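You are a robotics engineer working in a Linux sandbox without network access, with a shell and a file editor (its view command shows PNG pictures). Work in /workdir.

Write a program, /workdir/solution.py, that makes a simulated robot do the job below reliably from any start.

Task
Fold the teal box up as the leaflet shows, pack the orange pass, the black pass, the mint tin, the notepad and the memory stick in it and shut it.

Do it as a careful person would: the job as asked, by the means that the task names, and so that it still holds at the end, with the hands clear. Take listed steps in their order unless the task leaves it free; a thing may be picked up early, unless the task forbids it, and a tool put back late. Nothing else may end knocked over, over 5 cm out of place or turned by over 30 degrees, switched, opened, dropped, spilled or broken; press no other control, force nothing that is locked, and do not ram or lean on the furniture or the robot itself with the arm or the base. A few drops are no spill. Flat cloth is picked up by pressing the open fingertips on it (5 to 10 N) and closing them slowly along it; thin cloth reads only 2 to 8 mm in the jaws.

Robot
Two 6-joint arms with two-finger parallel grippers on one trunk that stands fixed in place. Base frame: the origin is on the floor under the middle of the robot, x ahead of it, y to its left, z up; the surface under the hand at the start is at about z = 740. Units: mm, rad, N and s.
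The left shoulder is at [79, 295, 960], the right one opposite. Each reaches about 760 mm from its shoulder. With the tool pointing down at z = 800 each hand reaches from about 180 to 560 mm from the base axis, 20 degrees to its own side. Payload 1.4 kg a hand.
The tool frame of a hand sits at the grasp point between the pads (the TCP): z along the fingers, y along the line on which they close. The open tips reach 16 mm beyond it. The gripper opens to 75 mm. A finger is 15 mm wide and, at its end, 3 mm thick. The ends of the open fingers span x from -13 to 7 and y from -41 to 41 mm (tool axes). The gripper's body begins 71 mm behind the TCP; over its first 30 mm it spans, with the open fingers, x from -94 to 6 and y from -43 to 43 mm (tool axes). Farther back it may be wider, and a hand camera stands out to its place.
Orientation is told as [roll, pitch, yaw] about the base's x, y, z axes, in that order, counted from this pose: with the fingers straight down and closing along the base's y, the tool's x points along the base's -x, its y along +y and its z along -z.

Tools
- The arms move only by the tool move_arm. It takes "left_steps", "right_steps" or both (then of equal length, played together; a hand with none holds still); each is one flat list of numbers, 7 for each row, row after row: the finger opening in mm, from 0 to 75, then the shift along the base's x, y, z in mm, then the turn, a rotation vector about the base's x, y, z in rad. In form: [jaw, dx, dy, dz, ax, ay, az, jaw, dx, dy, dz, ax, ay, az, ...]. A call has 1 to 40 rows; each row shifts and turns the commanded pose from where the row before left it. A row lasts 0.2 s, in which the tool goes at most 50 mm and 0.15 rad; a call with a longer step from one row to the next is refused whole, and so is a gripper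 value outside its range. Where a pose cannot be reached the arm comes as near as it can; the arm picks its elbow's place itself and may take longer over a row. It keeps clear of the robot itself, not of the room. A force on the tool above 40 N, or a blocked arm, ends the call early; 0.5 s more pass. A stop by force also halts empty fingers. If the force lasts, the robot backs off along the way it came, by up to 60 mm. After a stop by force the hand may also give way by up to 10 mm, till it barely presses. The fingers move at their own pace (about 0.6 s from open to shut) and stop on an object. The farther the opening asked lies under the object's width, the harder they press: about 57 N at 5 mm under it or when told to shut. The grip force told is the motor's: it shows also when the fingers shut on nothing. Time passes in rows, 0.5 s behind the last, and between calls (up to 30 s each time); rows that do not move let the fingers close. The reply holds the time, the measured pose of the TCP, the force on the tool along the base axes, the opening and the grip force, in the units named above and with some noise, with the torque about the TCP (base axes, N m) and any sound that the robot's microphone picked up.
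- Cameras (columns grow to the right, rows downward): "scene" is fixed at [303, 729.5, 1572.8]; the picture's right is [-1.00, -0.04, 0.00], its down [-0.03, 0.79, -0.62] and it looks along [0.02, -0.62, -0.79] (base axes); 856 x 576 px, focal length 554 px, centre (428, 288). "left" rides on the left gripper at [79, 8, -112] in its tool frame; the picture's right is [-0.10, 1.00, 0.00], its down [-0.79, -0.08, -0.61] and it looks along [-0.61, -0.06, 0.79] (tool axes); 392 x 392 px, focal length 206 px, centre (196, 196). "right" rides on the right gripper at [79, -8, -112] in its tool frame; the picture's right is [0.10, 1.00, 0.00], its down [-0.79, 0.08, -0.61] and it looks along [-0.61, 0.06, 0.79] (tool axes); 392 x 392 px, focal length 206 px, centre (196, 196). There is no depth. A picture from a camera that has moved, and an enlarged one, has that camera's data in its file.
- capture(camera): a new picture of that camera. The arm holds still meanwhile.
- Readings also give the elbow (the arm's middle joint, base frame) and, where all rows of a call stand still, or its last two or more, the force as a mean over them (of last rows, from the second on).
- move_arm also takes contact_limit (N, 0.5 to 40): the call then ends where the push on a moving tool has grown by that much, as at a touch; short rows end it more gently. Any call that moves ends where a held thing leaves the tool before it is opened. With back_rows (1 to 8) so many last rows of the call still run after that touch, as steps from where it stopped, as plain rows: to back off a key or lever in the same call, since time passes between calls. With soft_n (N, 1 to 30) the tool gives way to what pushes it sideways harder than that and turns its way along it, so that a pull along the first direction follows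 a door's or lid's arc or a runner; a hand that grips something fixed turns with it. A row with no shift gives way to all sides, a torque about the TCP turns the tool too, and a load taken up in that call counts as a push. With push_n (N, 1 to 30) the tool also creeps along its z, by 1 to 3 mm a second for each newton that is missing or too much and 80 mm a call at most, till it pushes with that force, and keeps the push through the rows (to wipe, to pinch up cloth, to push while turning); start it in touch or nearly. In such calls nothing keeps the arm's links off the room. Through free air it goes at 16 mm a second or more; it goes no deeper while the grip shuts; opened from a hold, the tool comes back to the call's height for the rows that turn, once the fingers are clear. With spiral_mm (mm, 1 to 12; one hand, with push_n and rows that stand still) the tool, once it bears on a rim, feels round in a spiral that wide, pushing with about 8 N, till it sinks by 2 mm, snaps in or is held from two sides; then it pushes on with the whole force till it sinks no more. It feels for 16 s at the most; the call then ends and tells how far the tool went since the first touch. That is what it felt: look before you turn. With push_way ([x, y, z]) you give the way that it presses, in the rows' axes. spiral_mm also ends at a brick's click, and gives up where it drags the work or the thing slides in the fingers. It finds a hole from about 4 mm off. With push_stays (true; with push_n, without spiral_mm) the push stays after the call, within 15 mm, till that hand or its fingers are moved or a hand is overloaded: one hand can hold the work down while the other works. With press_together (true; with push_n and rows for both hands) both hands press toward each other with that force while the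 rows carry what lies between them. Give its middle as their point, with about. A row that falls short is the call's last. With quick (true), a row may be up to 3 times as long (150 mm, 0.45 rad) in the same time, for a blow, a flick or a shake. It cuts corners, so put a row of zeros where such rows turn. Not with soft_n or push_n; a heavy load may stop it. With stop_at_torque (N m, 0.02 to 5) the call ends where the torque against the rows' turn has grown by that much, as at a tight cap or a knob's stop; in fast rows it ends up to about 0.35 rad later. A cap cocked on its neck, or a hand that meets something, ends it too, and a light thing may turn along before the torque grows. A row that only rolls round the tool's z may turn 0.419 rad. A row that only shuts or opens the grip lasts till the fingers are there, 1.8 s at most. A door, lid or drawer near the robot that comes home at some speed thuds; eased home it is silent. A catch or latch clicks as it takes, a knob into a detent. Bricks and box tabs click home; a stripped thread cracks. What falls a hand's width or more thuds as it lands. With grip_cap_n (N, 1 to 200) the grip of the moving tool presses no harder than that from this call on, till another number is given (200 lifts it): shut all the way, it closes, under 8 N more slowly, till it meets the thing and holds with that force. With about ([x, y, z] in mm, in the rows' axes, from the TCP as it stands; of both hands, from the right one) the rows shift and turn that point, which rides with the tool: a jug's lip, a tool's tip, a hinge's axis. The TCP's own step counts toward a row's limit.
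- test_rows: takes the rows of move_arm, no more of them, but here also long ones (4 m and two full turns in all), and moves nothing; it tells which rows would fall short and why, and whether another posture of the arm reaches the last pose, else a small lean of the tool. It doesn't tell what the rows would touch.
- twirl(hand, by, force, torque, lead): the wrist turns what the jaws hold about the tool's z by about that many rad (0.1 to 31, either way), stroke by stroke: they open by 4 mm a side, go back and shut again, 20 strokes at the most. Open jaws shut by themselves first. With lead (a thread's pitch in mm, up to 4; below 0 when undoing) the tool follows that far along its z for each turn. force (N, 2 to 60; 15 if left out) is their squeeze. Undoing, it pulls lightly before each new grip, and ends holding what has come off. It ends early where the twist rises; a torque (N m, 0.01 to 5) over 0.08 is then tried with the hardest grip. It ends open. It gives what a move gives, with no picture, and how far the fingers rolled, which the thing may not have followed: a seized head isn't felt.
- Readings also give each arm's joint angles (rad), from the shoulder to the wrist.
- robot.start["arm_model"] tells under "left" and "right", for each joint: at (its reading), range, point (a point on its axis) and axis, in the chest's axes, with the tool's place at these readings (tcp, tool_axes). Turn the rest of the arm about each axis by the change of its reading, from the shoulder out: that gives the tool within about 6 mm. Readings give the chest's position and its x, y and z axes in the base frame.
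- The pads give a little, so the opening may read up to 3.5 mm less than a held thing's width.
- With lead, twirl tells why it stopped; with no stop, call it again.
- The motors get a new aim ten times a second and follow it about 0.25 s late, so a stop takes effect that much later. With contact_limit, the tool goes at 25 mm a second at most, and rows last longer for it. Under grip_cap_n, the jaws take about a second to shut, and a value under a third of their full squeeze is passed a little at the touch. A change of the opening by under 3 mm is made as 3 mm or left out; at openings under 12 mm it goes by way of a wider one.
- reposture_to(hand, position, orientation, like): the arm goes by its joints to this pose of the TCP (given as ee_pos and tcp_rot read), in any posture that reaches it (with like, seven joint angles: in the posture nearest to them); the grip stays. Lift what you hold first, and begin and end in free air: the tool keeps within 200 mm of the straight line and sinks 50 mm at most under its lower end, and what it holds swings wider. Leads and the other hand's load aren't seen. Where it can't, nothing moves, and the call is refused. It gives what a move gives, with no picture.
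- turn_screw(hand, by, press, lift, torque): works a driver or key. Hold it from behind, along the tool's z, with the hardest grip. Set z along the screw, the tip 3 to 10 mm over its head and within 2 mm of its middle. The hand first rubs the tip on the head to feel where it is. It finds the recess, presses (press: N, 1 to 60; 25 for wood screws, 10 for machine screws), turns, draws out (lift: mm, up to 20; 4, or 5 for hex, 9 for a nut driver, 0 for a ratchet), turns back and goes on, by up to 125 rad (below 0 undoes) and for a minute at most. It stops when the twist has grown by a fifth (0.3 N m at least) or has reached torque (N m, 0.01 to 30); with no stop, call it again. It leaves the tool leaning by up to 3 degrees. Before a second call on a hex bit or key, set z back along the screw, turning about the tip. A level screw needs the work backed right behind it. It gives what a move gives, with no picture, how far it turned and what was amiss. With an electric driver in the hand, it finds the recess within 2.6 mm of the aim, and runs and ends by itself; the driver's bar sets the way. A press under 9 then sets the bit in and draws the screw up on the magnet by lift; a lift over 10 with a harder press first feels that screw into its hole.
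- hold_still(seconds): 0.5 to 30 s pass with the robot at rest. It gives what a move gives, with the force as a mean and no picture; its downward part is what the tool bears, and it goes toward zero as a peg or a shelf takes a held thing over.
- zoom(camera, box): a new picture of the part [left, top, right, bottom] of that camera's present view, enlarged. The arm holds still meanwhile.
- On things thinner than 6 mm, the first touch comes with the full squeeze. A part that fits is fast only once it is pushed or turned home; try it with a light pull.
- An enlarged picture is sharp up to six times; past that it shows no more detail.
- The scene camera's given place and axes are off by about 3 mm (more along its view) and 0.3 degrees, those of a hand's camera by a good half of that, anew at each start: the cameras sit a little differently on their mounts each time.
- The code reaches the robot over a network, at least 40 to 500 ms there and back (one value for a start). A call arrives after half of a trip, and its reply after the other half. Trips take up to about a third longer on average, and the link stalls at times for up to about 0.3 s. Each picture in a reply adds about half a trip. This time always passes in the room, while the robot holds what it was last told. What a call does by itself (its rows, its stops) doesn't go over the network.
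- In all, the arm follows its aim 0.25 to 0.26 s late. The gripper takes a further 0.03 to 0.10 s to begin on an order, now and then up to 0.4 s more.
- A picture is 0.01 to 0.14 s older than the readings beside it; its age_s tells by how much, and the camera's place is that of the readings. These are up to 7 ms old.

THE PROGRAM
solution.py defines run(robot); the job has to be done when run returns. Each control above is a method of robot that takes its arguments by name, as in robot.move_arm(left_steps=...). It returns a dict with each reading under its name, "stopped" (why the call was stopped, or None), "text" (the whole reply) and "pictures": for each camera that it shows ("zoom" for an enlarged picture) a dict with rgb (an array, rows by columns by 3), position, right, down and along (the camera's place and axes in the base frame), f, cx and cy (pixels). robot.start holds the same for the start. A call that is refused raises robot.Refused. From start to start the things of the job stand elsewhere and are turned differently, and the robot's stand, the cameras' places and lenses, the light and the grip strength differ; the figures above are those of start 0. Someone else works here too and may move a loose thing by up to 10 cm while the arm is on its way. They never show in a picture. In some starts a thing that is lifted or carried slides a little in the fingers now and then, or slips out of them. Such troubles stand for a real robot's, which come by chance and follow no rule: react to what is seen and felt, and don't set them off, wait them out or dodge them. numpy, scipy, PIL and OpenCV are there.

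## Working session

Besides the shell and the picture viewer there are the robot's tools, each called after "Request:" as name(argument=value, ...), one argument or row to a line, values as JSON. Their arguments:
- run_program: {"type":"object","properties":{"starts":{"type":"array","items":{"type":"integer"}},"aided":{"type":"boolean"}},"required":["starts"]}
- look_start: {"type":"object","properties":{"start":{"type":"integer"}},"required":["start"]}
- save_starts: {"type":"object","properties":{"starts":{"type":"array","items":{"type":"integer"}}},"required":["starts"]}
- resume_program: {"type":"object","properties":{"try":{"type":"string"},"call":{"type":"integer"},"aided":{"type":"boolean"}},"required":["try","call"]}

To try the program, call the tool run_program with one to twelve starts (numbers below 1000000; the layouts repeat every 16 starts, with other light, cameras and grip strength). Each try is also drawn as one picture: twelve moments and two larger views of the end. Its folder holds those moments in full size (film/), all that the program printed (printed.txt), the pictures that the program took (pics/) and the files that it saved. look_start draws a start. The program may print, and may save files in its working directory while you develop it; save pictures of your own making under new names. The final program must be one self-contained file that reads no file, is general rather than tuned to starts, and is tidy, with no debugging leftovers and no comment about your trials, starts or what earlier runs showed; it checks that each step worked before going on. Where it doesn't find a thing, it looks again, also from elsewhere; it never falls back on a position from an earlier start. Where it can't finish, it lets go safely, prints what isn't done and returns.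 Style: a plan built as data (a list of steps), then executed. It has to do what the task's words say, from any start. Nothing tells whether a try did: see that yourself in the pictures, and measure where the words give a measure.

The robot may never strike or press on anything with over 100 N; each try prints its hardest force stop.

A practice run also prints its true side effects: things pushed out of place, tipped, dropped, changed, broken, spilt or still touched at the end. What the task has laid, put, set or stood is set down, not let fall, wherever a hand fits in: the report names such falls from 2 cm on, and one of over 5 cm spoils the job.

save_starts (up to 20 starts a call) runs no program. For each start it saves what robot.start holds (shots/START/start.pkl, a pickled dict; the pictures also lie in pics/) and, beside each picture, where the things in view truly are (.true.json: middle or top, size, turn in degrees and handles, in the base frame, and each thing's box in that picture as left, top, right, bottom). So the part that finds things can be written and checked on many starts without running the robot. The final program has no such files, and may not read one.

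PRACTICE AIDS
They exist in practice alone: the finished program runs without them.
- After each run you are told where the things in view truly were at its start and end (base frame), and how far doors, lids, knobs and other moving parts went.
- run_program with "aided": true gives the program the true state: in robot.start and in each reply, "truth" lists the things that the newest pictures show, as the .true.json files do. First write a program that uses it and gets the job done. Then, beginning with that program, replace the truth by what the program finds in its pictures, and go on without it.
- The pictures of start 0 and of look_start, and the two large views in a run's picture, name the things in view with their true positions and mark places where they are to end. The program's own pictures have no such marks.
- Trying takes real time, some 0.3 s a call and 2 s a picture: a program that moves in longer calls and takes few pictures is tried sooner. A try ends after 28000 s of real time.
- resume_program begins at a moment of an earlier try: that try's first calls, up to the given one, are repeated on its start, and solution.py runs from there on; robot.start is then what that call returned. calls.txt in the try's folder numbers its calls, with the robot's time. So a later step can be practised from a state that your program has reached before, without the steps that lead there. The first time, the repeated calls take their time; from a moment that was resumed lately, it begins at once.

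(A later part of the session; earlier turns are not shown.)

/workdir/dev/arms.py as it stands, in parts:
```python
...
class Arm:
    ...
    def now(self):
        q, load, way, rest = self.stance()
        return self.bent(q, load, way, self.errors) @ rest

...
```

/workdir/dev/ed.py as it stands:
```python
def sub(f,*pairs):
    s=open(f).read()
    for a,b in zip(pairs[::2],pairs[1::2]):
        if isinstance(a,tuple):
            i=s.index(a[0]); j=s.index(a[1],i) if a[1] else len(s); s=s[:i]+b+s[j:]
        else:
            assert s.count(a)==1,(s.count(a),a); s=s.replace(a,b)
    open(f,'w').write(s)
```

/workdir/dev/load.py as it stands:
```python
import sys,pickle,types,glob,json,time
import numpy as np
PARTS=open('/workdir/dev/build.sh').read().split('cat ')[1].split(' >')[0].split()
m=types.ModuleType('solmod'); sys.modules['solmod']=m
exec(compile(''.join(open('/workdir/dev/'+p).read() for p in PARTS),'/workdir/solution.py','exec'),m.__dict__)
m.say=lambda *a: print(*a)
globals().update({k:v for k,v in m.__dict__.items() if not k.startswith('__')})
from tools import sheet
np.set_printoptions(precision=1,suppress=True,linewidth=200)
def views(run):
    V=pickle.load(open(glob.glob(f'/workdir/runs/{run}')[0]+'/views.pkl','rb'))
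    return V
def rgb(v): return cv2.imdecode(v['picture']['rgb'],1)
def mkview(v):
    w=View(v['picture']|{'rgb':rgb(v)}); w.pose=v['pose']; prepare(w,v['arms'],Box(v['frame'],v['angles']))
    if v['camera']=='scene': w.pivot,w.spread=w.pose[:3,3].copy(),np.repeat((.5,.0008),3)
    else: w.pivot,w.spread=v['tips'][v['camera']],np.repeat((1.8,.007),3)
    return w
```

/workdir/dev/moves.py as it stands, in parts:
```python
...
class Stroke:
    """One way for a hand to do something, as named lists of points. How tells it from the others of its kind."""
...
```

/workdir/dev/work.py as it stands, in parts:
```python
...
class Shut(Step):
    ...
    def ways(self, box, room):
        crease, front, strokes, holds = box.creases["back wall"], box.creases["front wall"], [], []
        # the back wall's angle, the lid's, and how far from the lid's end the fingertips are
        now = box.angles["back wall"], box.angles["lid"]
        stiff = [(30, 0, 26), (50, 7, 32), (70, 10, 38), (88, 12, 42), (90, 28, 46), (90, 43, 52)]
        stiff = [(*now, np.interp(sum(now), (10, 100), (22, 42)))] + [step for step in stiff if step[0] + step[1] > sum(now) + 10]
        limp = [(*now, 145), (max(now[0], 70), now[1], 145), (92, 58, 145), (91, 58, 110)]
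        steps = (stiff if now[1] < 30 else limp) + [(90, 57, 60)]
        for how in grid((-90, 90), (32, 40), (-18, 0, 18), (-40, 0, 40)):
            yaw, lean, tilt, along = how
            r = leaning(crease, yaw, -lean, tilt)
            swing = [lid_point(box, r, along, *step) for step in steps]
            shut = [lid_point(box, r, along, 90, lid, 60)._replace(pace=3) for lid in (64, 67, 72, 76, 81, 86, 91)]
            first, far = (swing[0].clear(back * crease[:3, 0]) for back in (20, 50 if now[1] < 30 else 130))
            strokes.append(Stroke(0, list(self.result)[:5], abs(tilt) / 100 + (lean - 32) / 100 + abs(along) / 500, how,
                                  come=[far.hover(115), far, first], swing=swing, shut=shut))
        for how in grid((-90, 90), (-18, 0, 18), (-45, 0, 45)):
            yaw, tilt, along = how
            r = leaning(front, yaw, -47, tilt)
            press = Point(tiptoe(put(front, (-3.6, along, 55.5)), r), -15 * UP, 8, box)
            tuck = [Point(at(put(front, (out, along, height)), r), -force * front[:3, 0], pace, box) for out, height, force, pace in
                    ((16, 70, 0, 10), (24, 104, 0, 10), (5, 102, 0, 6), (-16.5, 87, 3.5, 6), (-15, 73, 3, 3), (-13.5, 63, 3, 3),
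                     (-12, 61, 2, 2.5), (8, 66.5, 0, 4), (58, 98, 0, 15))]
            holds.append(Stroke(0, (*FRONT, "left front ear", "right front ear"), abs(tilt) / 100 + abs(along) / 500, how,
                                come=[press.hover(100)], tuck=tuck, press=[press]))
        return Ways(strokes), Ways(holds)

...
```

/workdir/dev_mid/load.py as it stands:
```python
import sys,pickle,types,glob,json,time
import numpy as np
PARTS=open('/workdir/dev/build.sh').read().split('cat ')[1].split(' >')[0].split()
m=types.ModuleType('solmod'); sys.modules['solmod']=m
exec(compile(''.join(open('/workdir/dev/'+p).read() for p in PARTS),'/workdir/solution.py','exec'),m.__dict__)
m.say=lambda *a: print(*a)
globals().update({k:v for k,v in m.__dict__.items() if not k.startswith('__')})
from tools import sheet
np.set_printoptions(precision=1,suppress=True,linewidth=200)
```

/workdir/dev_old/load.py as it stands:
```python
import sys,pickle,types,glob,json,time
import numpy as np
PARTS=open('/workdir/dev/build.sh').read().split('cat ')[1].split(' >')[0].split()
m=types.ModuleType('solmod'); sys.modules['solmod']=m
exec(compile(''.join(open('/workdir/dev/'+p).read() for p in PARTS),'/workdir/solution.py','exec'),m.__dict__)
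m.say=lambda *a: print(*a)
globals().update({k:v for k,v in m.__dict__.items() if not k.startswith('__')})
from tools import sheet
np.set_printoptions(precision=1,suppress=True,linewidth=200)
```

```bash
cd /workdir/dev; cat ways.py harness.py exp.py res.py dry.py; cat /tmp/d1.py
```

```text
# ---------------------------------------------------------------- ways to work on the box

PALM = vec(-98, 0, -62)
NUDGE = 3.0


def leaning(crease, yaw, out, along):
    """The tool turned by yaw in a level crease's axes, its fingers swung outward and along the crease (degrees)."""
    return crease[:3, :3] @ rot((0, -np.radians(out), 0)) @ rot((np.radians(along), 0, 0)) @ tool(yaw)


def standing(point, r):
    """The pose in which the closed fingers stand on a point."""
    return at(point + UP * (16 * r[2, 2] - (FINGER_EDGES @ r[2]).min()), r)


def tiptoe(point, r):
    """The pose in which the lowest edge of the closed fingers stands on a point."""
    heights = FINGER_EDGES @ r[2]
    return at(point, r, np.average(FINGER_EDGES, 0, np.exp(2 * (heights.min() - heights))))


def touching(box, name, r, tip, way):
    """The pose in which the closed fingers, slid back along way from the place tip, just touch a panel."""
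    edges = FINGER_EDGES @ r.T
    origin = tip - r[:, 2] * 16
    origin[2] = tip[2] - edges[:, 2].min()
    panel = inv(box.poses[name])
    d = panel[:3, :3] @ way
    t = (BOUNDS[NAMES.index(name)][:, None] - put(panel, origin + edges)) / np.where(np.abs(d) < 1e-6, 1e-6, d)
    enter, leave = t.min(0).max(1), t.max(0).min(1)
    return pose(origin + way * (leave[enter < leave].max() if (enter < leave).any() else 0), r)


def presses(panel, spots, boxes, force, drag=0.0):
    """Ways to press the closed fingers on spots of a flat panel while the box goes through some states."""
    strokes = []
    for yaw, lean in grid(range(0, 360, 45), [(0, 0)] + grid((18, 34), range(0, 360, 45))):
        upright = standing(CARD * UP, tool(yaw, *lean))
        for spot in spots:
            poses = [box.frame @ pose((*spot, 0)) @ upright for box in boxes]
            ways = [FREE] + [unit(b[:3, 3] - a[:3, 3]) for a, b in zip(poses, poses[1:])]
            points = [Point(p, drag * way - force * UP, 8, box) for p, way, box in zip(poses, ways, boxes)]
            strokes.append(Stroke(0, [panel], lean[0] / 400, (*spot, yaw, *lean), come=[points[0].hover()], press=points))
    return Ways(strokes)


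def floor_holds(before, after, force=14, spots=grid((-72, -25, 25, 72), (-55, 0, 55))):
    return presses("floor", spots, [before, after], force)


def wall_holds(box, name):
    """Ways to hold a side between the jaws."""
    strokes = []
    for how in grid((-90, 90), (-32, -16, 0, 16, 32), (-70, -50, 50, 70)):
        yaw, tilt, along = how
        grip = Point(at(put(box.poses[name], (26, along, 0)), leaning(box.creases[name], yaw, box.angles[name] - 90, tilt)), -6 * UP, 10, box)
        strokes.append(Stroke(26, [name], abs(tilt) / 400, how, come=[grip.hover(80)], press=[grip]))
    return Ways(strokes)


class Straddle:
    """Open fingers over a short panel: one stands on its parent, back from the crease, the other moves the panel."""

    def __init__(self, box, name, yaw, lean, along):
        self.box, self.name, self.yaw, self.lean, self.along = box, name, yaw, lean, along
        self.names = FRONT[1:] if name == "wall top" else (name,)
        self.length = sum(LENGTH[name] for name in self.names)
        self.angle = max(sum(box.angles[name] for name in self.names), 0)
        self.span = self.length * np.cos(np.radians(self.angle))

    def point(self, back, swing, width, angle=None, press=21.0, thrust=0.0, squeeze=0.0, rock=0.0):
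        crease = self.box.creases[self.name]
        r = leaning(crease, self.yaw, swing, self.lean + rock)
        heel = vec(-np.clip(20 * r[2, 0] * np.cos(np.radians(swing)), -6, 6), -np.sign(r[:, 1] @ crease[:3, 0]) * (width / 2 + 3), 16)
        state = self.box if angle is None else self.box.folded(dict.fromkeys(self.names, angle / len(self.names)))
        return Point(at(put(crease, (-back - 3, self.along, CARD / 2)), r, heel), -press * UP - thrust * crease[:3, 0], 8,
                     state, -crease[:3, 0], width - squeeze, heel)

    def land(self, back, width):
        return self.point(back, -1, width).landing()

    def meet(self, back, width):
        """Sets the outer fingertip on the table and draws it up against the panel's edge."""
        near, far = (self.point(back + more, -6, width, press=3, thrust=thrust) for more, thrust in ((-9, 0), (NUDGE, 2)))
        raised = pose(UP * ((width + 6) * np.sin(np.radians(6)) - CARD))
        near, far = (point.placed(raised)._replace(contact=point.contact * (1, -1, 1), pace=4) for point in (near, far))
        return near.landing() + [far]

    def pry(self, back, width, press=24):
        """Lifts the panel by the grip of one pad on its edge."""
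        return [self.point(back, swing, width, self.angle + swing + 6, min(press, 32 - swing / 2), thrust=3, squeeze=9) for swing in (0, 3, 7, 12, 17, 22, 27)]

    def rocking(self, back, width):
        """Lets the gripped edge walk up the pad."""
        return [self.point(back, -1, width, thrust=2, squeeze=10, rock=rock) for rock in (4, 8, 8, 0, -8, -8, 0, 8, 8, 0, -8, -8, 0, 0)]

    def over(self, back, angle):
        """The point at which the moving finger has pushed the panel past upright to an angle."""
        a = np.radians(angle)
        arc = np.degrees(np.arctan2(0.65 * back * np.sin(a) - CARD * np.cos(a), back + 0.65 * back * np.cos(a)))
        swing = min(angle - 90, 30, arc if angle > 130 else 90)
        width = (CARD / 2 * (1 + np.cos(a)) + back * np.sin(a)) / np.sin(a - np.radians(swing))
        return self.point(back, swing, width, angle, squeeze=2)

    def release(self, back, swing, width, jaw):
        opening = [self.point(back, swing, w, press=16) for w in np.linspace(width, jaw, int(max(jaw - width, 0)) // 9 + 2)[1:]]
        return opening + opening[-1:] + opening[-1].lifting()


def pushing(box, name, peak, r, spot, count=8):
    """The points at which the closed fingers push a panel round, at a spot of it."""
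    points = []
    for angle in np.r_[np.linspace(box.angles[name], peak - 8, count), peak]:
        state = box.folded({name: angle})
        way = state.poses[name][:3, 2]
        force = moment(box, name, angle) / spot[0] + ("side" in name) * np.interp(angle, (135, 150), (0, 11))
        points.append(Point(touching(state, name, r, put(state.poses[name], (*spot, 0)), -way), force * way, 6, state, way))
    return points


def lid_point(box, r, along, back, lid, down):
    """The point at which the closed fingers hold the lid in a state, their tips some way under its end."""
    state = box.folded({"back wall": back, "lid": lid})
    plate = state.poses["lid"]
    normal = plate[:3, 2]
    if back + lid < 90:
        tip, way = put(plate, (LENGTH["lid"], along, 0)) - down * UP, state.frame[:3, 1]
    else:
        tip, way = put(plate, (LENGTH["lid"] - down, along, 0)), -normal
    return Point(touching(state, "lid", r, tip, way), normal, 10, state, normal)


def grips(name):
    """Ways to take a thing: the tool's pose in the thing's axes, the width between the jaws, and a dislike."""
    length, breadth, _ = SIZES[name]
    # the jaws' yaw, where the fingertips go, the width, a dislike
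    if "pass" in name:
        holds = [(0, (0, 0, 10), 21, 0)]
    elif "stick" in name:
        holds = [(0, (x, 0, 7), breadth, 0) for x in (-16, 16)]
    else:
        holds = [(0, (0, 0, 5), breadth, 0), (90, (0, 0, 5), length, 0.1)]
    options = []
    for (yaw, spot, width, dislike), flip, lean, tilt in grid(holds, (0, 180), range(-36, 37, 12), (0, -12, 12)):
        if tilt == 0 if abs(lean) < 30 else "pass" not in name:
            r = rot((0, 0, np.radians(yaw + flip))) @ rot((np.radians(tilt), 0, 0)) @ tool(0, lean)
            options.append((standing(spot + UP * abs(r[2, 1]) * width / 3, r), width, dislike + abs(lean) / 150 + abs(tilt) / 50))
    return options


def carries(box, name, start, goals, neighbours=(), hands=HANDS):
    """Ways to carry a thing from its frame to one of some others, each of them with a dislike."""
    strokes = []
    for (grip, width, dislike), (goal, worse) in grid(grips(name), goals):
        take, lay = (Point(frame @ grip, -2 * UP, 5, box) for frame in (start, goal))
        over = [point.hover(85 if frame[2, 3] > TABLE else 52) for point, frame in ((take, start), (lay, goal))]
        fingers = hand_balls(lay.pose, width + 7)[:FINGERS]
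        room = min([6] + [(off_block(fingers, frame, size) - RADII[:FINGERS]).min() for other, frame in neighbours for size in blocks(other)])
        strokes.append(Stroke(width + 7, [name, "floor"], dislike + worse - room / 40, (width, goal), come=over[:1], take=[take], over=over[1:], lay=[lay]))
    return Ways(strokes, hands)


def drags(box, name, frame, heading, goals):
    """Ways to draw a thing along the table to one of some frames, with the closed fingers on its top."""
    strokes = []
    for (goal, dislike), yaw, lean, aside in grid(goals, range(0, 360, 90), (0, 15, 30, 40, 50, 60), (0, -70, 70)):
        top = Point(tiptoe(put(frame, (0, 0, 18)), tool(heading + aside + yaw, lean, heading + aside)), -6 * UP, 6, box)
        shift = gap(frame, goal)[:3]
        end = top.clear(shift, 6)._replace(push=top.push + 3 * unit(shift))
        strokes.append(Stroke(0, [name], dislike + lean / 300 + abs(aside) / 700, (yaw, lean, aside), come=[top.hover()], press=[top, end]))
    return Ways(strokes)

import pickle, os, sys, time, traceback
np.set_printoptions(precision=1, suppress=True, linewidth=220)
SHORT={'left side':'Ls','right side':'Rs','left front ear':'Lf','right front ear':'Rf','left back ear':'Lb','right back ear':'Rb','front wall':'F','wall top':'T','inner wall':'I','back wall':'B','lid':'Lid','left lid wing':'Lw','right lid wing':'Rw','lid flap':'Fl'}
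class Spy:
    """dev wrapper: counts calls, logs"""
    def __init__(self, robot, n=0):
        self.r=robot; self.n=n; self.start=robot.start; self.Refused=robot.Refused; self.truth=robot.start.get('truth'); self.log=[]
    def __getattr__(self, name):
        def call(**kw):
            self.n+=1
            r=getattr(self.r,name)(**kw)
            self.truth=r.get('truth',self.truth)
            self.log.append((self.n,name,kw,{k:v for k,v in r.items() if k!='pictures'}))
            for k,p in r.get('pictures',{}).items():
                self.last=p
            return r
        return call
    def __getstate__(self): return {}
    def __setstate__(self,s): pass
SPY=None
LOG=None
def say(*a):
    print(f'[{SPY.n}]',*a,file=LOG,flush=True)
def tstate():
    if not SPY.truth: return ''
    T={t['name']:t for t in SPY.truth}; b=T.get('teal box')
    return (f"box {b['centre']} y{b['yaw']:.0f} t{b['tilt']} " if b else '')+' '.join(f"{s}{T['teal box '+n]['now']:.0f}" for n,s in SHORT.items() if 'teal box '+n in T)
import types
def _mod():
    m=types.ModuleType('solmod'); sys.modules['solmod']=m
    for n,c in list(globals().items()):
        if isinstance(c,type) and c.__module__ in ('<run_path>','solution','solmod','__main__'): c.__module__='solmod'; setattr(m,n,c)
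def checkpoint(name,state):
    pickle.dump((SPY.n,state),open(f'ck_{name}.pkl','wb')); say('CHECKPOINT',name)
def begin(robot,resume=None):
    global SPY,LOG
    LOG=open('log.txt','w'); _mod()
    SPY=Spy(robot)
    if resume:
        SPY.n,state=pickle.load(open('/workdir/runs/'+resume,'rb'))
        return state
def true_box(truth,box):
    T={t['name']:t for t in truth}
    ang={n:T['teal box '+n]['now'] for n in NAMES if 'teal box '+n in T}
    box=box.folded(ang)
    if 'teal box lid' in T and 'teal box back wall' not in T:
        box=box.folded({'back wall':np.degrees(np.arcsin(np.clip((T['teal box lid']['pivot'][2]-741.5)/52.8,-1,1)))})
    local=Box(np.eye(4),box.angles)
    A=[local.creases[n][:2,3] for n in ang]; B=[T['teal box '+n]['pivot'][:2] for n in ang]
    if 'teal box' in T: A.append((0,0)); B.append(T['teal box']['centre'][:2])
    A,B=np.array(A),np.array(B); frame=box.frame
    if len(A)>2:
        a,b=A-A.mean(0),B-B.mean(0)
        yaw=np.arctan2((a[:,0]*b[:,1]-a[:,1]*b[:,0]).sum(),(a*b).sum())
        frame=flat_pose(*(B.mean(0)-rot((0,0,yaw))[:2,:2]@A.mean(0)),yaw)
    return Box(frame,box.angles),ang
def run(robot):
    t=time.process_time()
    try:
        main(robot)
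    except Exception:
        LOG.write(''.join(traceback.format_exc().splitlines(True)[-9:])); print('EXC')
    finally:
        say('END cpu',round(time.process_time()-t),'clock',SPY.log[-1][3].get('clock') if SPY.log else 0)
        pickle.dump(SPY.log,open('calls.pkl','wb')); pickle.dump(VIEWS,open('views.pkl','wb')); LOG.close()
VIEWS=[]
def keep(hands,camera,view):
    picture=dict(SPY.last); picture['rgb']=cv2.imencode('.jpg',np.asarray(picture['rgb'])[...,:3],[cv2.IMWRITE_JPEG_QUALITY,98,cv2.IMWRITE_JPEG_SAMPLING_FACTOR,cv2.IMWRITE_JPEG_SAMPLING_FACTOR_444])[1]
    VIEWS.append(dict(n=SPY.n,camera=camera,picture=picture,pose=view.pose,truth=SPY.truth,frame=hands.room.box.frame,angles=hands.room.box.angles,things=dict(hands.room.things),
                      arms=[balls(a,a.now(),a.width)[0] for a in hands.arm.values()],tips={h:put(a.now(),TIP) for h,a in hands.arm.items()}))
def xyyaw(f): return np.r_[f[:2,3],np.degrees(yaw_of(f))]
WORLD=[np.eye(4)]
def world(box): WORLD[0]=box.frame@inv(true_box(SPY.truth,box)[0].frame) if SPY.truth else np.eye(4)
def tangle(name):
    T={t['name']:t for t in SPY.truth or []}
    return T.get('teal box '+name,{}).get('now')
def lstate():
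    T={t['name']:t for t in SPY.truth or []}; b=T.get('teal box'); l=T.get('teal box lid')
    return (f"{b['centre'][:2]} t{b['tilt']} " if b else '')+' '.join(f"{SHORT[n]}{T['teal box '+n]['now']:.0f}" for n in ('back wall','lid','left lid wing','right lid wing','lid flap','wall top') if 'teal box '+n in T)
def ints(a): return ','.join(str(int(round(x))) for x in a)
def saw(box,views,ranges,cov,corrections,sought,seen):
    out=[' see',''.join(v.camera[0] for v in views),f'{seen.sum()}/{sought.sum()}',ints(xyyaw(box.frame))]
    ang={}
    if SPY.truth:
        tb,ang=true_box([t for v in VIEWS[-len(views):] for t in v['truth']],box)
        out.append('e'+ints(gap(WORLD[0]@tb.frame,box.frame)[[0,1,5]]*(1,1,57)))
    out+=[v.camera[0]+ints(put(c,v.pivot)-v.pivot) for v,c in zip(views,corrections) if v.camera!='scene']
    groups=[tuple(np.atleast_1d(k)) for k in ranges]
    for g in groups+[g for g in [(n,) for n in NAMES[1:] if n not in FRONT[1:]]+[FRONT[1:]] if g not in groups]:
        w=np.r_[0,0,np.isin(NAMES,g)]; a=sum(box.angles[n] for n in g); t=sum(ang[n] for n in g) if all(n in ang for n in g) else None
        if g in groups or t is not None and abs(t-a)>5: out.append(f"{SHORT[g[0]]}{a:.0f}~{np.sqrt(w@cov@w):.0f}"+(f"({t:.0f})" if t is not None else '')+('!' if t is not None and abs(t-a)>8 else ''))
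    say(*out)
def spotted(name,view,s,frame):
    T={t['name']:t for t in SPY.truth or []}.get(name)
    if frame is not None and s>.5: say('  spot',name[:3],view.camera[0],round(s,2),ints(xyyaw(frame)),'e'+ints((inv(WORLD[0])@frame)[:2,3]-T['centre'][:2])+f" z{T['centre'][2]:.0f}" if T else '')
STOP=[None]
def stage(job,plan):
    k=len(PLAN)-len(plan); pickle.dump((SPY.n,(job,plan,WORLD[0])),open(f'ck_{k}.pkl','wb'))
    say('STEP',k,type(plan[0]).__name__,plan[0].name,'t',round(job.body.reply['clock']),'cpu',round(time.process_time()))
    return k==STOP[0]

RESUME=('084_start48', 30); STOP[0]=None; CALL=None
def main(robot):
    if RESUME:
        job,_,WORLD[0]=begin(robot,f"{RESUME[0]}/ck_{RESUME[1]}.pkl"); job.body.robot=SPY; K=RESUME[1]; K+=(RESUME[0]<'085')*(4*(K>13)+2*(K>18)); plan=copy.deepcopy(PLAN); job.done=plan[:K]; plan=plan[K:]
        if CALL:
            SPY.n=CALL; job.body.take(robot.start)
            for h,a in job.body.arm.items(): a.jaw=a.width; job.body.anchor(h)
            plan[0].check(job,{})
    else:
        begin(robot); job=Job(SPY); plan=copy.deepcopy(PLAN); job.eyes.survey()
    execute(job,plan)
import sys,re,os,glob
# python res.py [RUN K] [stop=K]
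a=[x for x in sys.argv[1:] if '=' not in x]; stop=[x[5:] for x in sys.argv[1:] if 'stop=' in x]; call=[x[5:] for x in sys.argv[1:] if 'call=' in x]
s=open('/workdir/dev/exp.py').read()
s=re.sub(r'RESUME=.*',f"RESUME={(a[0],int(a[1])) if a else None}; STOP[0]={stop[0] if stop else None}; CALL={call[0] if call else None}",s,count=1)
open('/workdir/dev/exp.py','w').write(s); os.system('sh /workdir/dev/build.sh')
if a: os.system(f"grep 'STEP {a[1]} ' /workdir/runs/{a[0]}/log.txt")
from load import *
from lay import truth
LEAF={0:(648,12,-12),1:(620,76,-9),2:(720,-5,0),3:(650,-93,-12),4:(780,-47,12),5:(616,-37,3),6:(740,50,3),7:(686,-58,-15),8:(645,-190,-4),9:(660,-9,-6),10:(698,155,-6),11:(635,184,-3),12:(600,-80,14),13:(586,120,2),14:(656,135,0),15:(635,-25,3)}
def setup(n):
    class R: start=pickle.load(open(f'../shots/{n}/start.pkl','rb'))
    job=Job(R); T=truth(n); room=job.room
    F=lambda k: flat_pose(*T[k]['centre'][:2],np.radians(T[k]['yaw']))
    room.box=Box(F('teal box')); room.things={k:F(k) for k in LOOKS}
    x,y,a=LEAF[n]; room.things['leaflet']=flat_pose(x,y,np.radians(a))@pose(r=rot((0,np.radians(27),0)))
    room.edge=min(room.box.frame[0,3]-160,*(f[0,3]-30 for f in room.things.values()))
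    ac=[f[1,3] for f in room.things.values()]; room.span=min(ac)-60,max(ac)+60
    return job
def dry(n):
    job=setup(n); room=job.room; out=[]; m.say=lambda *a: 0
    def carry(name,goals):
        s,st=job.hands.best(carries(room.box,name,room.things[name],goals),None,np.eye(4),[k for k,f in room.things.items() if f[2,3]>TABLE]) if goals else (0,[])
        if st: room.things[name]=st[0].how[1]
        out.append(f"{name[:3]}{'>' if st and st[0].how[1][2,3]==TABLE else ''}{s*100:.0f}"); return bool(st)
    def slide(frame):
        for name in room.in_the_way(job.path_to(frame)[1:]): job.bring(name,job.path_to(frame))
        if room.in_the_way(job.path_to(frame)[1:],3): out.append('BLOCKED')
        boxes=job.path_to(frame)
        s,_=job.hands.best(presses("lid", grid((-60, 0, 60), (200, 275)), boxes, 9, 4),presses("floor", grid((-55, 0, 55), (-45, 10)), boxes, 9, 4), np.eye(4))
        out.append(f'[{ints(xyyaw(frame))}:{s*100:.0f}]'); room.box=boxes[-1]
    job.carry=carry; job.hands.arrive=job.hands.follow=lambda *a,**k: 0; job.slide=slide; t=time.time()
    for k,step in enumerate(PLAN):
        job.content,job.ahead=.55,PLAN[k+1:k+1+step.ahead]
        if isinstance(step,Fetch):
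            for _ in range(3):
                if step.lack(room)<=0: break
                if isinstance(step,Pack) and carry(step.name,step.goals(room.box.frame)): room.laid.add(step.name); continue
                job.carry=carry; job.hands.arrive=job.hands.follow=lambda *a,**k: 0; f=room.things[step.name]; job.bring(step.name); out.append('bring'+ints(xyyaw(room.things[step.name])[:2]))
            continue
        try: job.settle(step); s=job.hands.best(*step.ways(Box(HOME,room.box.angles),room),room.box.frame@inv(HOME))[0]
        except Trouble: s=-1
        out.append(f"{SHORT[step.name]}{s*100:.0f}"); room.box=room.box.folded(step.result)
    print(n,*out,f'{time.time()-t:.0f}s',flush=True)
if __name__=='__main__':
    for n in sys.argv[1].split(','): dry(int(n))
from load import *
n,(job,plan,W)=pickle.load(open('/workdir/runs/084_start48/ck_30.pkl','rb'))
box=Box(HOME,job.room.box.angles).folded({'back wall':44,'lid':40})
import solmod
old=Ways.__init__
def init(self,strokes,hands=HANDS):
    s=strokes[4]
    print(s.how,[round(float(box_room(hand_balls(p.pose,0),p.box,tuple(s.touched))),1) for p in s.points])
    print([put(inv(HOME),put(p.pose,TIP)).round()[1:].tolist() for p in s.points])
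    old(self,strokes,hands); print(len(self.strokes),len(strokes))
Ways.__init__=init
w,h=Shut('lid').ways(box,job.room)
mv=job.room.box.frame@inv(HOME)
print([len(job.hands.rate(hd,x,mv,[])[0]) for hd in HANDS for x in (w,h)])
```

```bash
cd /workdir/dev; cat arms.py box.py
```

```text
# ---------------------------------------------------------------- arms

class Arm:
    """One arm: what it was told, what it reads, and how it truly stands for a reading."""

    MASSES = (1.2, 0.9, 0.45, 0.4, 0.6)
    STIFFNESS = vec(80, 80, 80, 15, 15, 15)
    FRICTION = np.radians([0.17, 0.42, 0.42, 0.27, 0.25, 0.28])
    SAG = np.radians([0, 0.07, 0.04, 0.43, 0.7, 0.05])
    PLAY_LOADED = np.radians([0, 0, 0, 0.12, 0.06, 0.06])
    PLAY_MOVED = np.radians([-0.12, -0.02, -0.02, -0.01, -0.05, -0.04])
    # joint zeros, shift and lean of the shoulder, shift and turn of the camera, more sag in joints 2 to 4
    USUAL = np.r_[np.zeros(10), -0.017, np.zeros(10)]
    SPREAD = np.r_[0.012, 0.015, 0.015, 0.05, 0.035, 0.04, 14, 9, 2.5, 0.003, 0.006, 0.004,
                   1.2, 1.5, 2.0, 0.002, 0.002, 0.002, 0.0004, 0.001, 0.002]

    def __init__(self, hand, start):
        self.hand = hand
        self.side = 1 if hand == "left" else -1
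        self.chain = Chain(start["arm_model"][hand])
        self.errors = self.USUAL.copy()
        self.q = self.chain.at
        self.way = np.zeros(6)
        self.note(start)
        self.told, self.jaw = self.read, 75.0
        self.push, self.contact, self.aim = FREE, TIP, None
        self.goal = self.now()
        self.trim = np.zeros(6)

    def note(self, reply):
        q = np.array(reply[self.hand + "_joint angles"])[Chain.USED]
        self.way = np.where(np.abs(q - self.q) > 0.006, np.sign(q - self.q), self.way)
        self.q, self.read = q, reading(reply, self.hand)
        self.width, self.squeeze = reply[self.hand + "_grip_width"], reply[self.hand + "_grip_force"]
        self.felt = vec(*reply[self.hand + "_contact_force"])

    def adrift(self):
        """Whether the robot has dropped the commanded pose, as it may do unannounced when something slips in the jaws."""
        off = gap(self.told, self.read)[:3]
        return np.linalg.norm(off) > (45 if self.push.any() else 18) and self.felt @ off < 0.08 * off @ off

    def load(self, q):
        """The torque of the arm's own weight on each joint."""
        t, p, axes = self.chain.forward(q)
        centres = np.array([*(p[1:4] + p[2:5]) / 2, p[5], put(t, (-40, 0, -90))])
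        weights = np.outer(self.MASSES, (0, 0, -0.0098))
        return np.r_[0, [axes[j] @ np.cross(centres[j - 1:] - p[j], weights[j - 1:]).sum(0) for j in range(1, 6)]]

    def effort(self, q, push):
        """The torque that each joint needs for a push of the fingertips."""
        t, p, axes = self.chain.forward(q)
        return dot(np.cross(axes, (t[..., :3, :3] @ self.contact + t[..., :3, 3])[..., None, :] - p), push[..., None, :]) / 1000

    def bent(self, q, load, way, errors):
        """The tool's true pose at these joint readings."""
        q = q + errors[:6] + (self.SAG + np.r_[0, errors[18:21], 0, 0]) * load
        q = q + self.PLAY_LOADED * np.tanh(load / 0.05) + self.PLAY_MOVED * way
        foot = self.chain.points[0]
        return pose(foot + errors[6:9], rot(errors[9:12])) @ pose(-foot) @ self.chain.forward(q)[0]

    def stance(self):
        """All that is needed to tell the present true pose under any errors."""
        return self.q, self.load(self.q) - self.effort(self.q, self.push), self.way, inv(self.chain.forward(self.q)[0]) @ self.read

    def now(self):
        q, load, way, rest = self.stance()
        return self.bent(q, load, way, self.errors) @ rest

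    def camera(self, stance, mount, errors):
        q, load, way, rest = stance
        return self.bent(q, load, way, errors) @ rest @ pose(errors[12:15], rot(errors[15:18])) @ mount

    def order(self, goal, push, aim):
        """The pose to command for a true pose and a push. An aim is the joint angles meant and the way they last went."""
        q, way = aim
        told = self.chain.forward(q)[0]
        for _ in range(3):
            told = moved(told, gap(self.bent(q, self.load(q) - self.effort(q, push), way, self.errors), goal))
            q, miss = self.chain.solve(told, q)
            if miss > 10:
                break
        way = np.clip(way + (q - aim[0]) / 0.002, -1, 1)
        if miss < 1:
            told = self.chain.forward(q + self.effort(q, push) / self.STIFFNESS + self.FRICTION * way)[0]
        return told, (q, way)

    def state(self):
        return self.told, self.goal, self.push, self.jaw

    def plan(self, points):
        """The states after each row of a move through these points."""
        states = [self.state()]
        self.aim = self.aim or (self.q, self.way)
        for point in points:
            _, last, before, jaw = states[-1]
            self.contact = point.contact if point.push.any() else self.contact
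            jaw = jaw if point.jaw is None else float(np.clip(point.jaw, 0, 75))
            steps = between(last, point.pose, point.pace, 0.14, np.linalg.norm(point.push - before) / min(point.pace / 2, 4))
            for k, goal in enumerate(steps):
                push = before + (point.push - before) * (k + 1) / len(steps)
                order, self.aim = self.order(moved(goal, self.trim), push, self.aim)
                states += [(step, goal, push, jaw) for step in between(states[-1][0], order, 48, 0.148)]
        return states[1:]


def between(a, b, mm, rad, least=1):
    """Evenly spaced poses after a, up to b."""
    d = gap(a, b)
    n = int(max(1, np.ceil(least), np.ceil(np.linalg.norm(d[:3]) / mm), np.ceil(np.linalg.norm(d[3:]) / rad)))
    return [moved(a, d * (k + 1) / n) for k in range(n)]


class Point(NamedTuple):
    """A pose of a hand, its push there, its pace toward it (mm a row), the box then, the way that matters, the jaws,
    and the point of the tool that pushes."""
    pose: np.ndarray
    push: np.ndarray = FREE
    pace: float = 15.0
    box: object = None
    way: np.ndarray = FREE
    jaw: float = None
    contact: np.ndarray = TIP

    def placed(self, move):
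        return self._replace(pose=move @ self.pose, push=move[:3, :3] @ self.push, way=move[:3, :3] @ self.way)

    def clear(self, shift, pace=15.0):
        return self._replace(pose=pose(shift) @ self.pose, push=FREE, pace=pace)

    def hover(self, height=72.0):
        return self.clear(UP * max(TABLE + height - put(self.pose, TIP)[2], 10), 25.0)

    def landing(self):
        return [self.clear(9 * UP), self.clear(FREE, 3), self]

    def lifting(self):
        return [self.clear(FREE, 8), self.clear(9 * UP)]


class Body:
    """Moves both arms through true poses and takes pictures."""

    def __init__(self, robot):
        self.robot = robot
        self.arm = {hand: Arm(hand, robot.start) for hand in HANDS}
        self.reply = robot.start
        self.heard = ""
        self.scene = np.eye(4)

    def move(self, paths, **options):
        """Takes each hand through its list of points. Returns why it was stopped, or None."""
        plans = {hand: self.arm[hand].plan(path) for hand, path in paths.items()}
        doubts = 1
        while any(plans.values()):
            count = min(max(map(len, plans.values())), 40)
            chunks = {hand: ([self.arm[hand].state()] + plan)[:count + 1] for hand, plan in plans.items()}
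            chunks = {hand: (chunk + chunk[-1:] * count)[:count + 1] for hand, chunk in chunks.items()}
            before = {hand: [arm.state()] * (count + 1) for hand, arm in self.arm.items()}
            self.take(self.robot.move_arm(**options, **{
                hand + "_steps": [round(float(x), 5) for a, b in zip(chunk, chunk[1:]) for x in (b[3], *gap(a[0], b[0]))]
                for hand, chunk in chunks.items()}))
            stopped, text = self.reply["stopped"], self.reply["text"]
            row = re.search(r"row (\d+)", stopped or "")
            row = int(row[1]) if row else count
            for hand, chunk in (before | chunks).items():
                short = re.search(hand + r" hand out of reach.*?row (\d+)", text)
                arm = self.arm[hand]
                arm.told, arm.goal, arm.push, arm.jaw = chunk[min(int(short[1]) - 1 if short else row, row, count)]
            adrift = doubts and not stopped and "out of reach" not in text and any(arm.adrift() for arm in self.arm.values())
            if adrift or "left the tool" in (stopped or ""):
                say("ADRIFT" if adrift else "LEFT", row, count)
                doubts = 0
                for hand, arm in self.arm.items():
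                    wanted = arm.state()
                    self.anchor(hand)
                    plans[hand] = [(step, *wanted[1:]) for step in between(arm.told, wanted[0], 10, 0.1)] + plans.get(hand, [])[row:]
            elif stopped or "out of reach" in text:
                say("STOP", stopped, [l[:5]+l[l.find("can:")+4:] for l in text.split("\n") if "out of reach" in l])
                for arm in self.arm.values() if stopped else ():
                    arm.told, arm.goal, arm.trim, arm.push, arm.aim = arm.read, arm.now(), np.zeros(6), FREE, None
                return stopped or "out of reach"
            else:
                plans = {hand: plan[count:] for hand, plan in plans.items()}
        return None

    def take(self, reply):
        self.reply = reply
        self.heard += " ".join(line for line in reply["text"].split("\n") if "sound" in line or "heard" in line)
        for arm in self.arm.values():
            arm.note(reply)

    def wait(self, seconds):
        self.take(self.robot.hold_still(seconds=seconds))

    def anchor(self, hand):
        """Makes sure of the commanded pose, by giving it outright."""
        arm = self.arm[hand]
        told = arm.read
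        self.take(self.robot.reposture_to(hand=hand, position=told[:3, 3].tolist(), like=self.reply[hand + "_joint angles"],
                                          orientation=Rotation.from_matrix(told[:3, :3] @ DOWN).as_euler("xyz").tolist()))
        arm.told, arm.goal, arm.push, arm.aim = told, arm.now(), FREE, None

    def look(self, camera, box=None):
        """A picture with its camera's true pose."""
        reply = self.robot.capture(camera=camera) if box is None else self.robot.zoom(camera=camera, box=box)
        view = View(reply["pictures"][camera if box is None else "zoom"])
        if camera == "scene":
            view.pose = self.scene @ view.pose
        else:
            arm = self.arm[camera]
            view.stance, view.mount = arm.stance(), inv(arm.read) @ view.pose
            view.pose = arm.camera(view.stance, view.mount, arm.errors)
        return view


def tool(yaw, lean=0.0, toward=0.0):
    """The tool turned by yaw from straight down, its fingers then swung by lean toward a compass direction (degrees)."""
    yaw, lean, toward = np.radians([yaw, lean, toward])
    return rot(lean * vec(np.sin(toward), -np.cos(toward), 0)) @ rot((0, 0, yaw)) @ DOWN


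def at(point, r, tip=(0, 0, 16)):
    """The tool's pose that puts a point of the tool at a point of the room."""
    return pose(np.asarray(point, float) - r @ np.asarray(tip, float), r)

# ---------------------------------------------------------------- the box

def _mirrored(half):
    return half + [(x, -y) for x, y in half[::-1]]


_SIDE = _mirrored([(0, 88.3), (52.5, 88.3)])
_EAR = [(0, 23.8), (59.4, 23.8), (59.4, -14), (39.2, -23.8), (0, -23.8)]
_WING = [(0, 80), (10, 77.7), (19.5, 71.7), (27, 62.7), (36, 47.2), (44.2, 32.2), (44.2, -61.5), (0, -78.5)]
_flip = lambda outline: [(x, -y) for x, y in outline[::-1]]
# Each panel: its parent, the middle of its crease and its heading in the parent's axes, and its outline in its own
# axes (x away from the crease, z toward the inside of the box).
PANELS = {
    "floor": (None, (0, 0), 0, _mirrored([(-106.6, 91.6), (106.6, 91.6)])),
    "left side": ("floor", (-106.6, 0), 180, _SIDE),
    "right side": ("floor", (106.6, 0), 0, _SIDE),
    "left front ear": ("left side", (26.7, 88.3), 90, _EAR),
    "right front ear": ("right side", (26.7, -88.3), -90, _flip(_EAR)),
    "left back ear": ("left side", (26.7, -88.3), -90, _flip(_EAR)),
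    "right back ear": ("right side", (26.7, 88.3), 90, _EAR),
    "front wall": ("floor", (0, -91.6), -90, _mirrored([(0, 108), (53.4, 108)])),
    "wall top": ("front wall", (53.4, 0), 0, _mirrored([(0, 103.5), (6.7, 103.5)])),
    "inner wall": ("wall top", (6.7, 0), 0, _mirrored([(0, 103.5), (50.3, 100.3)])),
    "back wall": ("floor", (0, 91.7), 90, _mirrored([(0, 108), (52.8, 108)])),
    "lid": ("back wall", (52.8, 0), 0, _mirrored([(0, 102), (173.2, 102)])),
    "left lid wing": ("lid", (86.7, 102), 90, _WING),
    "right lid wing": ("lid", (86.7, -102), -90, _flip(_WING)),
    "lid flap": ("lid", (173.2, 0), 0, _mirrored([(0, 97.3), (43.8, 85.2)])),
}
NAMES = list(PANELS)
BOUNDS = np.array([[[*np.min(p[3], 0), -CARD / 2], [*np.max(p[3], 0), CARD / 2]] for p in PANELS.values()])
LENGTH = dict(zip(NAMES, BOUNDS[:, 1, 0]))
CORNERS = np.array([np.resize([(x, y, z) for x, y in panel[3] for z in (-1, 1)], (16, 3)) for panel in PANELS.values()])
HOME = flat_pose(0, 0, 0)
FRONT = ("front wall", "wall top", "inner wall")
LATCHED = dict.fromkeys(("front wall", "left side", "right side", "left front ear", "right front ear"), 89.5) | {"wall top": 80, "inner wall": 100}


class Box:
    """Where the box stands, and how far each crease is folded (degrees)."""

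    def __init__(self, frame, angles=None):
        self.frame = frame
        self.angles = dict.fromkeys(NAMES, 0.0) | (angles or {})
        self.creases, self.poses = {}, {}
        for name, (parent, (x, y), heading, _) in PANELS.items():
            base = self.poses[parent] if parent else frame @ pose((0, 0, CARD / 2))
            self.creases[name] = base @ pose((x, y, 0), rot((0, 0, np.radians(heading))))
            self.poses[name] = self.creases[name] @ pose(r=rot((0, -np.radians(self.angles[name]), 0)))
        self.stack = np.array(list(self.poses.values()))
        self.known = {}

    def folded(self, angles):
        angles = self.angles | angles
        key = tuple(angles.values())
            self.known[key] = Box(self.frame, angles)

    @property
    def latched(self):
        return self.angles["wall top"] + self.angles["inner wall"] > 175

    def local(self, points):
        """Each point in each panel's axes."""
        r = self.stack[:, :3, :3]
        return (points @ np.hstack(r)).reshape(*points.shape[:-1], -1, 3) - np.einsum("pj,pjk->pk", self.stack[:, :3, 3], r)

    def corners(self):
        return CORNERS @ np.swapaxes(self.stack[:, :3, :3], 1, 2) + self.stack[:, None, :3, 3]

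    def distances(self, points):
        """From each point to each panel."""
        beyond = np.maximum(np.abs(self.local(points) - BOUNDS.mean(1)) - np.ptp(BOUNDS, axis=1) / 2, 0)
        return np.sqrt(np.einsum("...k,...k", beyond, beyond))


def rest_after(peak):
    """The angle to which a crease springs back."""
    return np.interp(peak, (14, 130, 150, 170), (0, 69.5, 84, 92))


def moment(box, name, angle):
    """What it takes (N mm) to hold a crease at an angle."""
    low, high = BOUNDS[NAMES.index(name), :, 1]
    return 0.023 * (high - low) * (angle - max(box.angles[name], rest_after(angle)))


def sprung(box, loaded):
    """The box after a load is gone."""
    return box.folded({name: max(box.angles[name], rest_after(angle)) for name, angle in loaded.angles.items()})
```

```bash
cd /workdir/dev; cat look.py; ./py /tmp/d1.py
```

```text
# ---------------------------------------------------------------- looking

class Eyes:
    """Keeps the room as the cameras show it."""

    def __init__(self, hands):
        self.hands, self.body, self.room = hands, hands.body, hands.room
        self.wide = View(self.body.robot.start["pictures"]["scene"])
        self.off = dict.fromkeys(HANDS, np.eye(4))

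    def take(self, camera, points=None):
        """A picture that is ready for matching; the scene's is enlarged to some points."""
        crop = None
        if camera == "scene" and points is not None:
            px, size = self.wide.project(points).reshape(-1, 2), vec(*self.wide.teal.shape[::-1])
            half = size * np.clip(((np.ptp(px, axis=0) + 50) / size).max(), 0.25, 1) / 2
            middle = np.clip((px.min(0) + px.max(0)) / 2, half, size - half)
            crop = np.r_[middle - half, middle + half].round().tolist()
        view = self.body.look(camera, crop)
        keep(self.hands, camera, view)  # DEV
        prepare(view, [balls(arm, arm.now(), arm.width)[0] for arm in self.body.arm.values()], self.room.box)
        view.camera = camera
        if camera == "scene":
            view.pivot, view.spread = view.pose[:3, 3].copy(), np.repeat((0.5, 0.0008), 3)
        else:
            view.pivot, view.spread = put(self.body.arm[camera].now(), TIP), np.repeat((1.8, 0.007), 3)
        return view

    def visit(self, hand, target, away=220, swing=0):
        """Takes a hand to where its camera sees a point from above, and gives that picture; None where it can't."""
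        arm, options = self.hands.arm[hand], []
        for yaw, lean, more in grid((0, -25, 25, -50, 50, -80, 80), (0, 15, 30, 45), (0, 50, 110)):
            heading = bearing(arm, target)
            goal = looking(arm, target, tool(heading + swing + yaw, lean, heading), away + more)
            centres, inside = balls(arm, goal, 75)
            room = min(1, self.room.score(centres, inside), box_room(centres, self.room.box) / 3)
            options.append((room - abs(yaw) / 300 - lean / 150 - more / 400, room, goal))
        _, room, goal = max(options, key=score_of)
        if room < 0.3:
            return None
        other = self.hands.arm[OTHER[hand]]
        crowded = apart(balls(arm, goal, 75)[0], balls(other, other.goal, 75)[0]).min() < 70
        self.hands.arrive((PARK if crowded else {}) | {hand: goal}, {hand: 75})
        return self.take(hand)

    def survey(self):
        """Finds the blank, the errors of the scene camera and of the arms, the leaflet and the loose things."""
        for _ in range(3):
            self.hands.arrive(PARK)
            self.room.box, share = find_blank(self.take("scene"))
            view = self.take("scene", self.room.box.corners())
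            self.room.box = blank = locate(view, self.room.box, (0.01, 1e-5))[0]
            self.body.scene = locate(view, blank, (3, 0.005))[1] @ self.body.scene
            world(blank)  # DEV
            ahead = [self.calibrate(hand) for hand in HANDS] if share > 0.4 else [None]
            if all(ahead):
                break
        else:
            raise Trouble("the flat box wasn't found")
        leaflet = find_leaflet(ahead + [self.take("scene")], blank)
        if leaflet is not None:
            self.room.things["leaflet"] = leaflet
        self.seek(list(LOOKS))
        for name in LOOKS:
            self.inspect(name)
        self.room.edge = min(blank.frame[0, 3] - 160, *(frame[0, 3] - 30 for frame in self.room.things.values()))
        across = [frame[1, 3] for frame in self.room.things.values()]
        self.room.span = min(across) - 60, max(across) + 60
        say("survey edge", round(self.room.edge), *[f"{k[:3]}{xyyaw(f).round()}" for k, f in self.room.things.items()])

    def calibrate(self, hand):
        """Learns an arm's errors from pictures of the flat blank. If they agree, gives a picture of what lies beyond it."""
        arm, shots, view = self.hands.arm[hand], [], None
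        for goal in survey_poses(arm, self.room):
            self.hands.arrive({hand: goal}, {hand: 75})
            shot = self.take(hand)
            edges = match_outline(shot, self.room.box)
            if edges:
                shots.append((shot, edges))
                if len(shots) in (1, 3):
                    fit_arm(arm, shots)
        while len(shots) > 4 and not view:
            misfit = fit_arm(arm, shots)
            shots.pop(misfit.argmax())
            if misfit.max() < 0.8:
                self.hands.arrive({hand: pose((330, 230 * arm.side, 1010), tool(-20 * arm.side, 48, -20 * arm.side))})
                view = self.take(hand)
        self.hands.arrive(PARK)
        return view

    def spot(self, name, view, least=0.68, misses=()):
        """Notes where a picture shows a thing. Gives the likeness, or 0 where that is too little."""
        likeness, frame = find_thing(view, name, self.room.box, misses) if view else (0, None)
        if likeness > least:
            self.room.things[name] = frame
        if view: spotted(name, view, likeness, frame)  # DEV
        return likeness * (likeness > least)

    def seek(self, names, misses=()):
        """Looks for things from more and more places, till all are found."""
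        def pictures():
            self.hands.arrive(PARK, dict.fromkeys(HANDS, 75))
            yield from map(self.take, ("scene", *HANDS))
            box = self.room.box
            for hand in HANDS:
                yield self.visit(hand, box.frame[:3, 3], 280)
            for (x, y), (hand, arm) in grid([(560, 400), (330, 420), (560, 120), (280, 120), (450, 600)], self.hands.arm.items()):
                yield self.visit(hand, vec(x, y * arm.side, TABLE), 330)

        for view in pictures():
            names = [name for name in names if not self.spot(name, view, misses=misses)]
            if not names:
                return
        raise Trouble(f"the {' and the '.join(names)} can't be found")

    def inspect(self, name):
        """Finds a thing, and makes sure of it by a close look."""
        misses = []
        for _ in range(6):
            likeness = 0
            for swing in (0, 40, -40):
                place = self.room.things[name][:3, 3]
                if likeness <= 0.78 and (likeness or misses or not swing):
                    likeness = self.spot(name, self.visit(nearer(place), place, 200, swing), likeness or 0.68) or likeness
            if likeness:
                return
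            misses.append(self.room.things[name])
            self.seek([name], misses[1:])
        raise Trouble(f"the {name} can't be made out")

    def see(self, ranges=None, visits=4):
        """Brings the box up to date. Ranges are the limits of the angles that may have changed much."""
        ranges, box = ranges or {}, self.room.box
        loose = [name for names in ranges for name in np.atleast_1d(names)]
        fast = {"back wall", "lid"} - set(loose) | set(LATCHED if box.latched else ())
        spread = np.r_[25, 25, 8, [0.2 if name in fast else 25 if name in loose else 1.5 if abs(box.angles[name]) < 3 else 3 for name in NAMES[1:]]]
        near = [hand for hand, arm in self.body.arm.items() if distance(arm.goal, PARK[hand]) > 50]
        views = [self.take(camera, box.corners()) for camera in near + ["scene"]]
        for visit in range(visits + 1):
            found, covariance, corrections, sought, seen = fit(search(box, views, ranges), box, spread, views)
            unsure = [names for names in ranges if not settled(found, np.atleast_1d(names), covariance, sought, seen)]
            lost = seen.sum() < max(40, 0.5 * sought.sum())
            saw(found, views, ranges, covariance, corrections, sought, seen)  # DEV
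            if visit == visits or not lost and (not unsure or visit >= 2):
                break
            panel = "floor" if lost else np.atleast_1d(unsure[0])[-1]
            target = found.corners()[NAMES.index(panel)].mean(0)
            view = self.visit((nearer(target), OTHER[nearer(target)])[visit % 2], target, 290 if lost else 210, 40 * (visit // 2))
            views += [view] * bool(view)
        self.room.box = found
        self.off |= {view.camera: inv(correction) for view, correction in zip(views, corrections)}

    def move_for(self, hand, planned=HOME):
        """What takes strokes from where they were planned to the box, as this hand has to aim at it."""
        return self.off[hand] @ self.room.box.frame @ inv(planned)


def settled(box, names, covariance, sought, seen):
    """Whether the pictures tell well enough how far these creases are folded together."""
    pick = np.isin(NAMES, names)
    weights, angle = np.r_[0, 0, pick], sum(box.angles[name] for name in names)
    matters = 1 if "ear" in names[0] or angle > 40 else 0.5
    return np.sqrt(weights @ covariance @ weights) * matters < 3.5 and seen[pick].sum() >= 0.4 * sought[pick].sum()


def bearing(arm, point):
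    return np.degrees(np.arctan2(point[1] - 300 * arm.side, point[0] - 60))


def stretch(frame):
    """How far a place lies from the nearer shoulder."""
    return np.hypot(frame[0, 3] - 60, abs(frame[1, 3]) - 300)


def nearer(point):
    return "left" if point[1] > 0 else "right"
(-90, 32, 0, 0) [7.5, 7.7, -0.1, -1.1, 1.7, 3.9, 4.9, 5.2, 4.8, 4.6, 4.2, 3.8, 3.3, 2.8, 2.3]
[[267.0, 115.0], [267.0, 67.0], [157.0, 67.0], [137.0, 67.0], [103.0, 80.0], [66.0, 70.0], [37.0, 89.0], [-3.0, 118.0], [-10.0, 106.0], [-12.0, 101.0], [-16.0, 92.0], [-18.0, 84.0], [-20.0, 75.0], [-21.0, 65.0], [-22.0, 55.0]]
0 36
(-90, 0, 0) [6.5, 6.1, 8.1, 7.1, 5.4, 4.6, 4.2, 4.2, 5.5, 9.5, 4.4]
[[-86.0, 100.0], [-108.0, 72.0], [-116.0, 106.0], [-97.0, 104.0], [-75.0, 88.0], [-77.0, 74.0], [-78.0, 64.0], [-80.0, 62.0], [-100.0, 68.0], [-150.0, 100.0], [-86.0, 59.0]]
18 18
[0, 0, 0, 7]
```

```bash
cd /workdir/dev; python - <<'E'
from ed import sub
sub('work.py','''            strokes.append(Stroke(0, list(self.result)[:5], abs(tilt) / 100''','''            strokes.append(Stroke(0, list(self.result)[:5] + ["palm"] * (now[1] >= 30), abs(tilt) / 100''')
E
python res.py 084_start48 30 call=671; ./py /tmp/d1.py | tail -7; tail -20 ../runs/084_start48/log.txt
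```

```text
[650] STEP 30 Shut lid t 1288 cpu 92
(-90, 32, 0, 0) [16.1, 14.3, 7.7, 6.6, 5.9, 3.9, 4.9, 7.0, 6.1, 5.7, 5.1, 4.6, 3.9, 3.2, 2.5]
[[267.0, 115.0], [267.0, 67.0], [157.0, 67.0], [137.0, 67.0], [103.0, 80.0], [66.0, 70.0], [37.0, 89.0], [-3.0, 118.0], [-10.0, 106.0], [-12.0, 101.0], [-16.0, 92.0], [-18.0, 84.0], [-20.0, 75.0], [-21.0, 65.0], [-22.0, 55.0]]
34 36
(-90, 0, 0) [6.5, 6.1, 8.1, 7.1, 5.4, 4.6, 4.2, 4.2, 5.5, 9.5, 4.4]
[[-86.0, 100.0], [-108.0, 72.0], [-116.0, 106.0], [-97.0, 104.0], [-75.0, 88.0], [-77.0, 74.0], [-78.0, 64.0], [-80.0, 62.0], [-100.0, 68.0], [-150.0, 100.0], [-86.0, 59.0]]
18 18
[16, 0, 0, 7]
[676]  settle [-1.0] 
[676] TROUBLE the arms have no room
[684]  see rs 285/373 368,-55,-2 e1,0,0 r-1,0,2 B75~0(74) B36~1(35) Lid39~1(39)
[687]  see rsl 402/551 368,-56,-2 e1,0,0 r-1,0,2 l0,0,2 B74~0(74) B37~1(35) Lid38~1(39)
[687]  settle [-1.0] 
[687] TROUBLE the arms have no room
[695]  see ls 206/331 371,-55,-1 e4,0,1 l0,1,1 B74~0(74) B34~1(35) Lid40~1(39)
[695]  settle [-1.0] 
[695] TROUBLE the arms have no room
[703]  see ls 231/358 371,-55,-1 e4,1,1 l0,0,0 B75~0(74) B33~1(35) Lid42~1(39)
  File "solution.py", line 2258, in run
    main(robot)
    ~~~~^^^^^^^
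  File "solution.py", line 2310, in main
    execute(job,plan)
    ~~~~~~~^^^^^^^^^^
  File "solution.py", line 2195, in execute
    raise Trouble(f"the {step.name} doesn't stay as it should")
solmod.Trouble: the lid doesn't stay as it should
[703] END cpu 101 clock None
```

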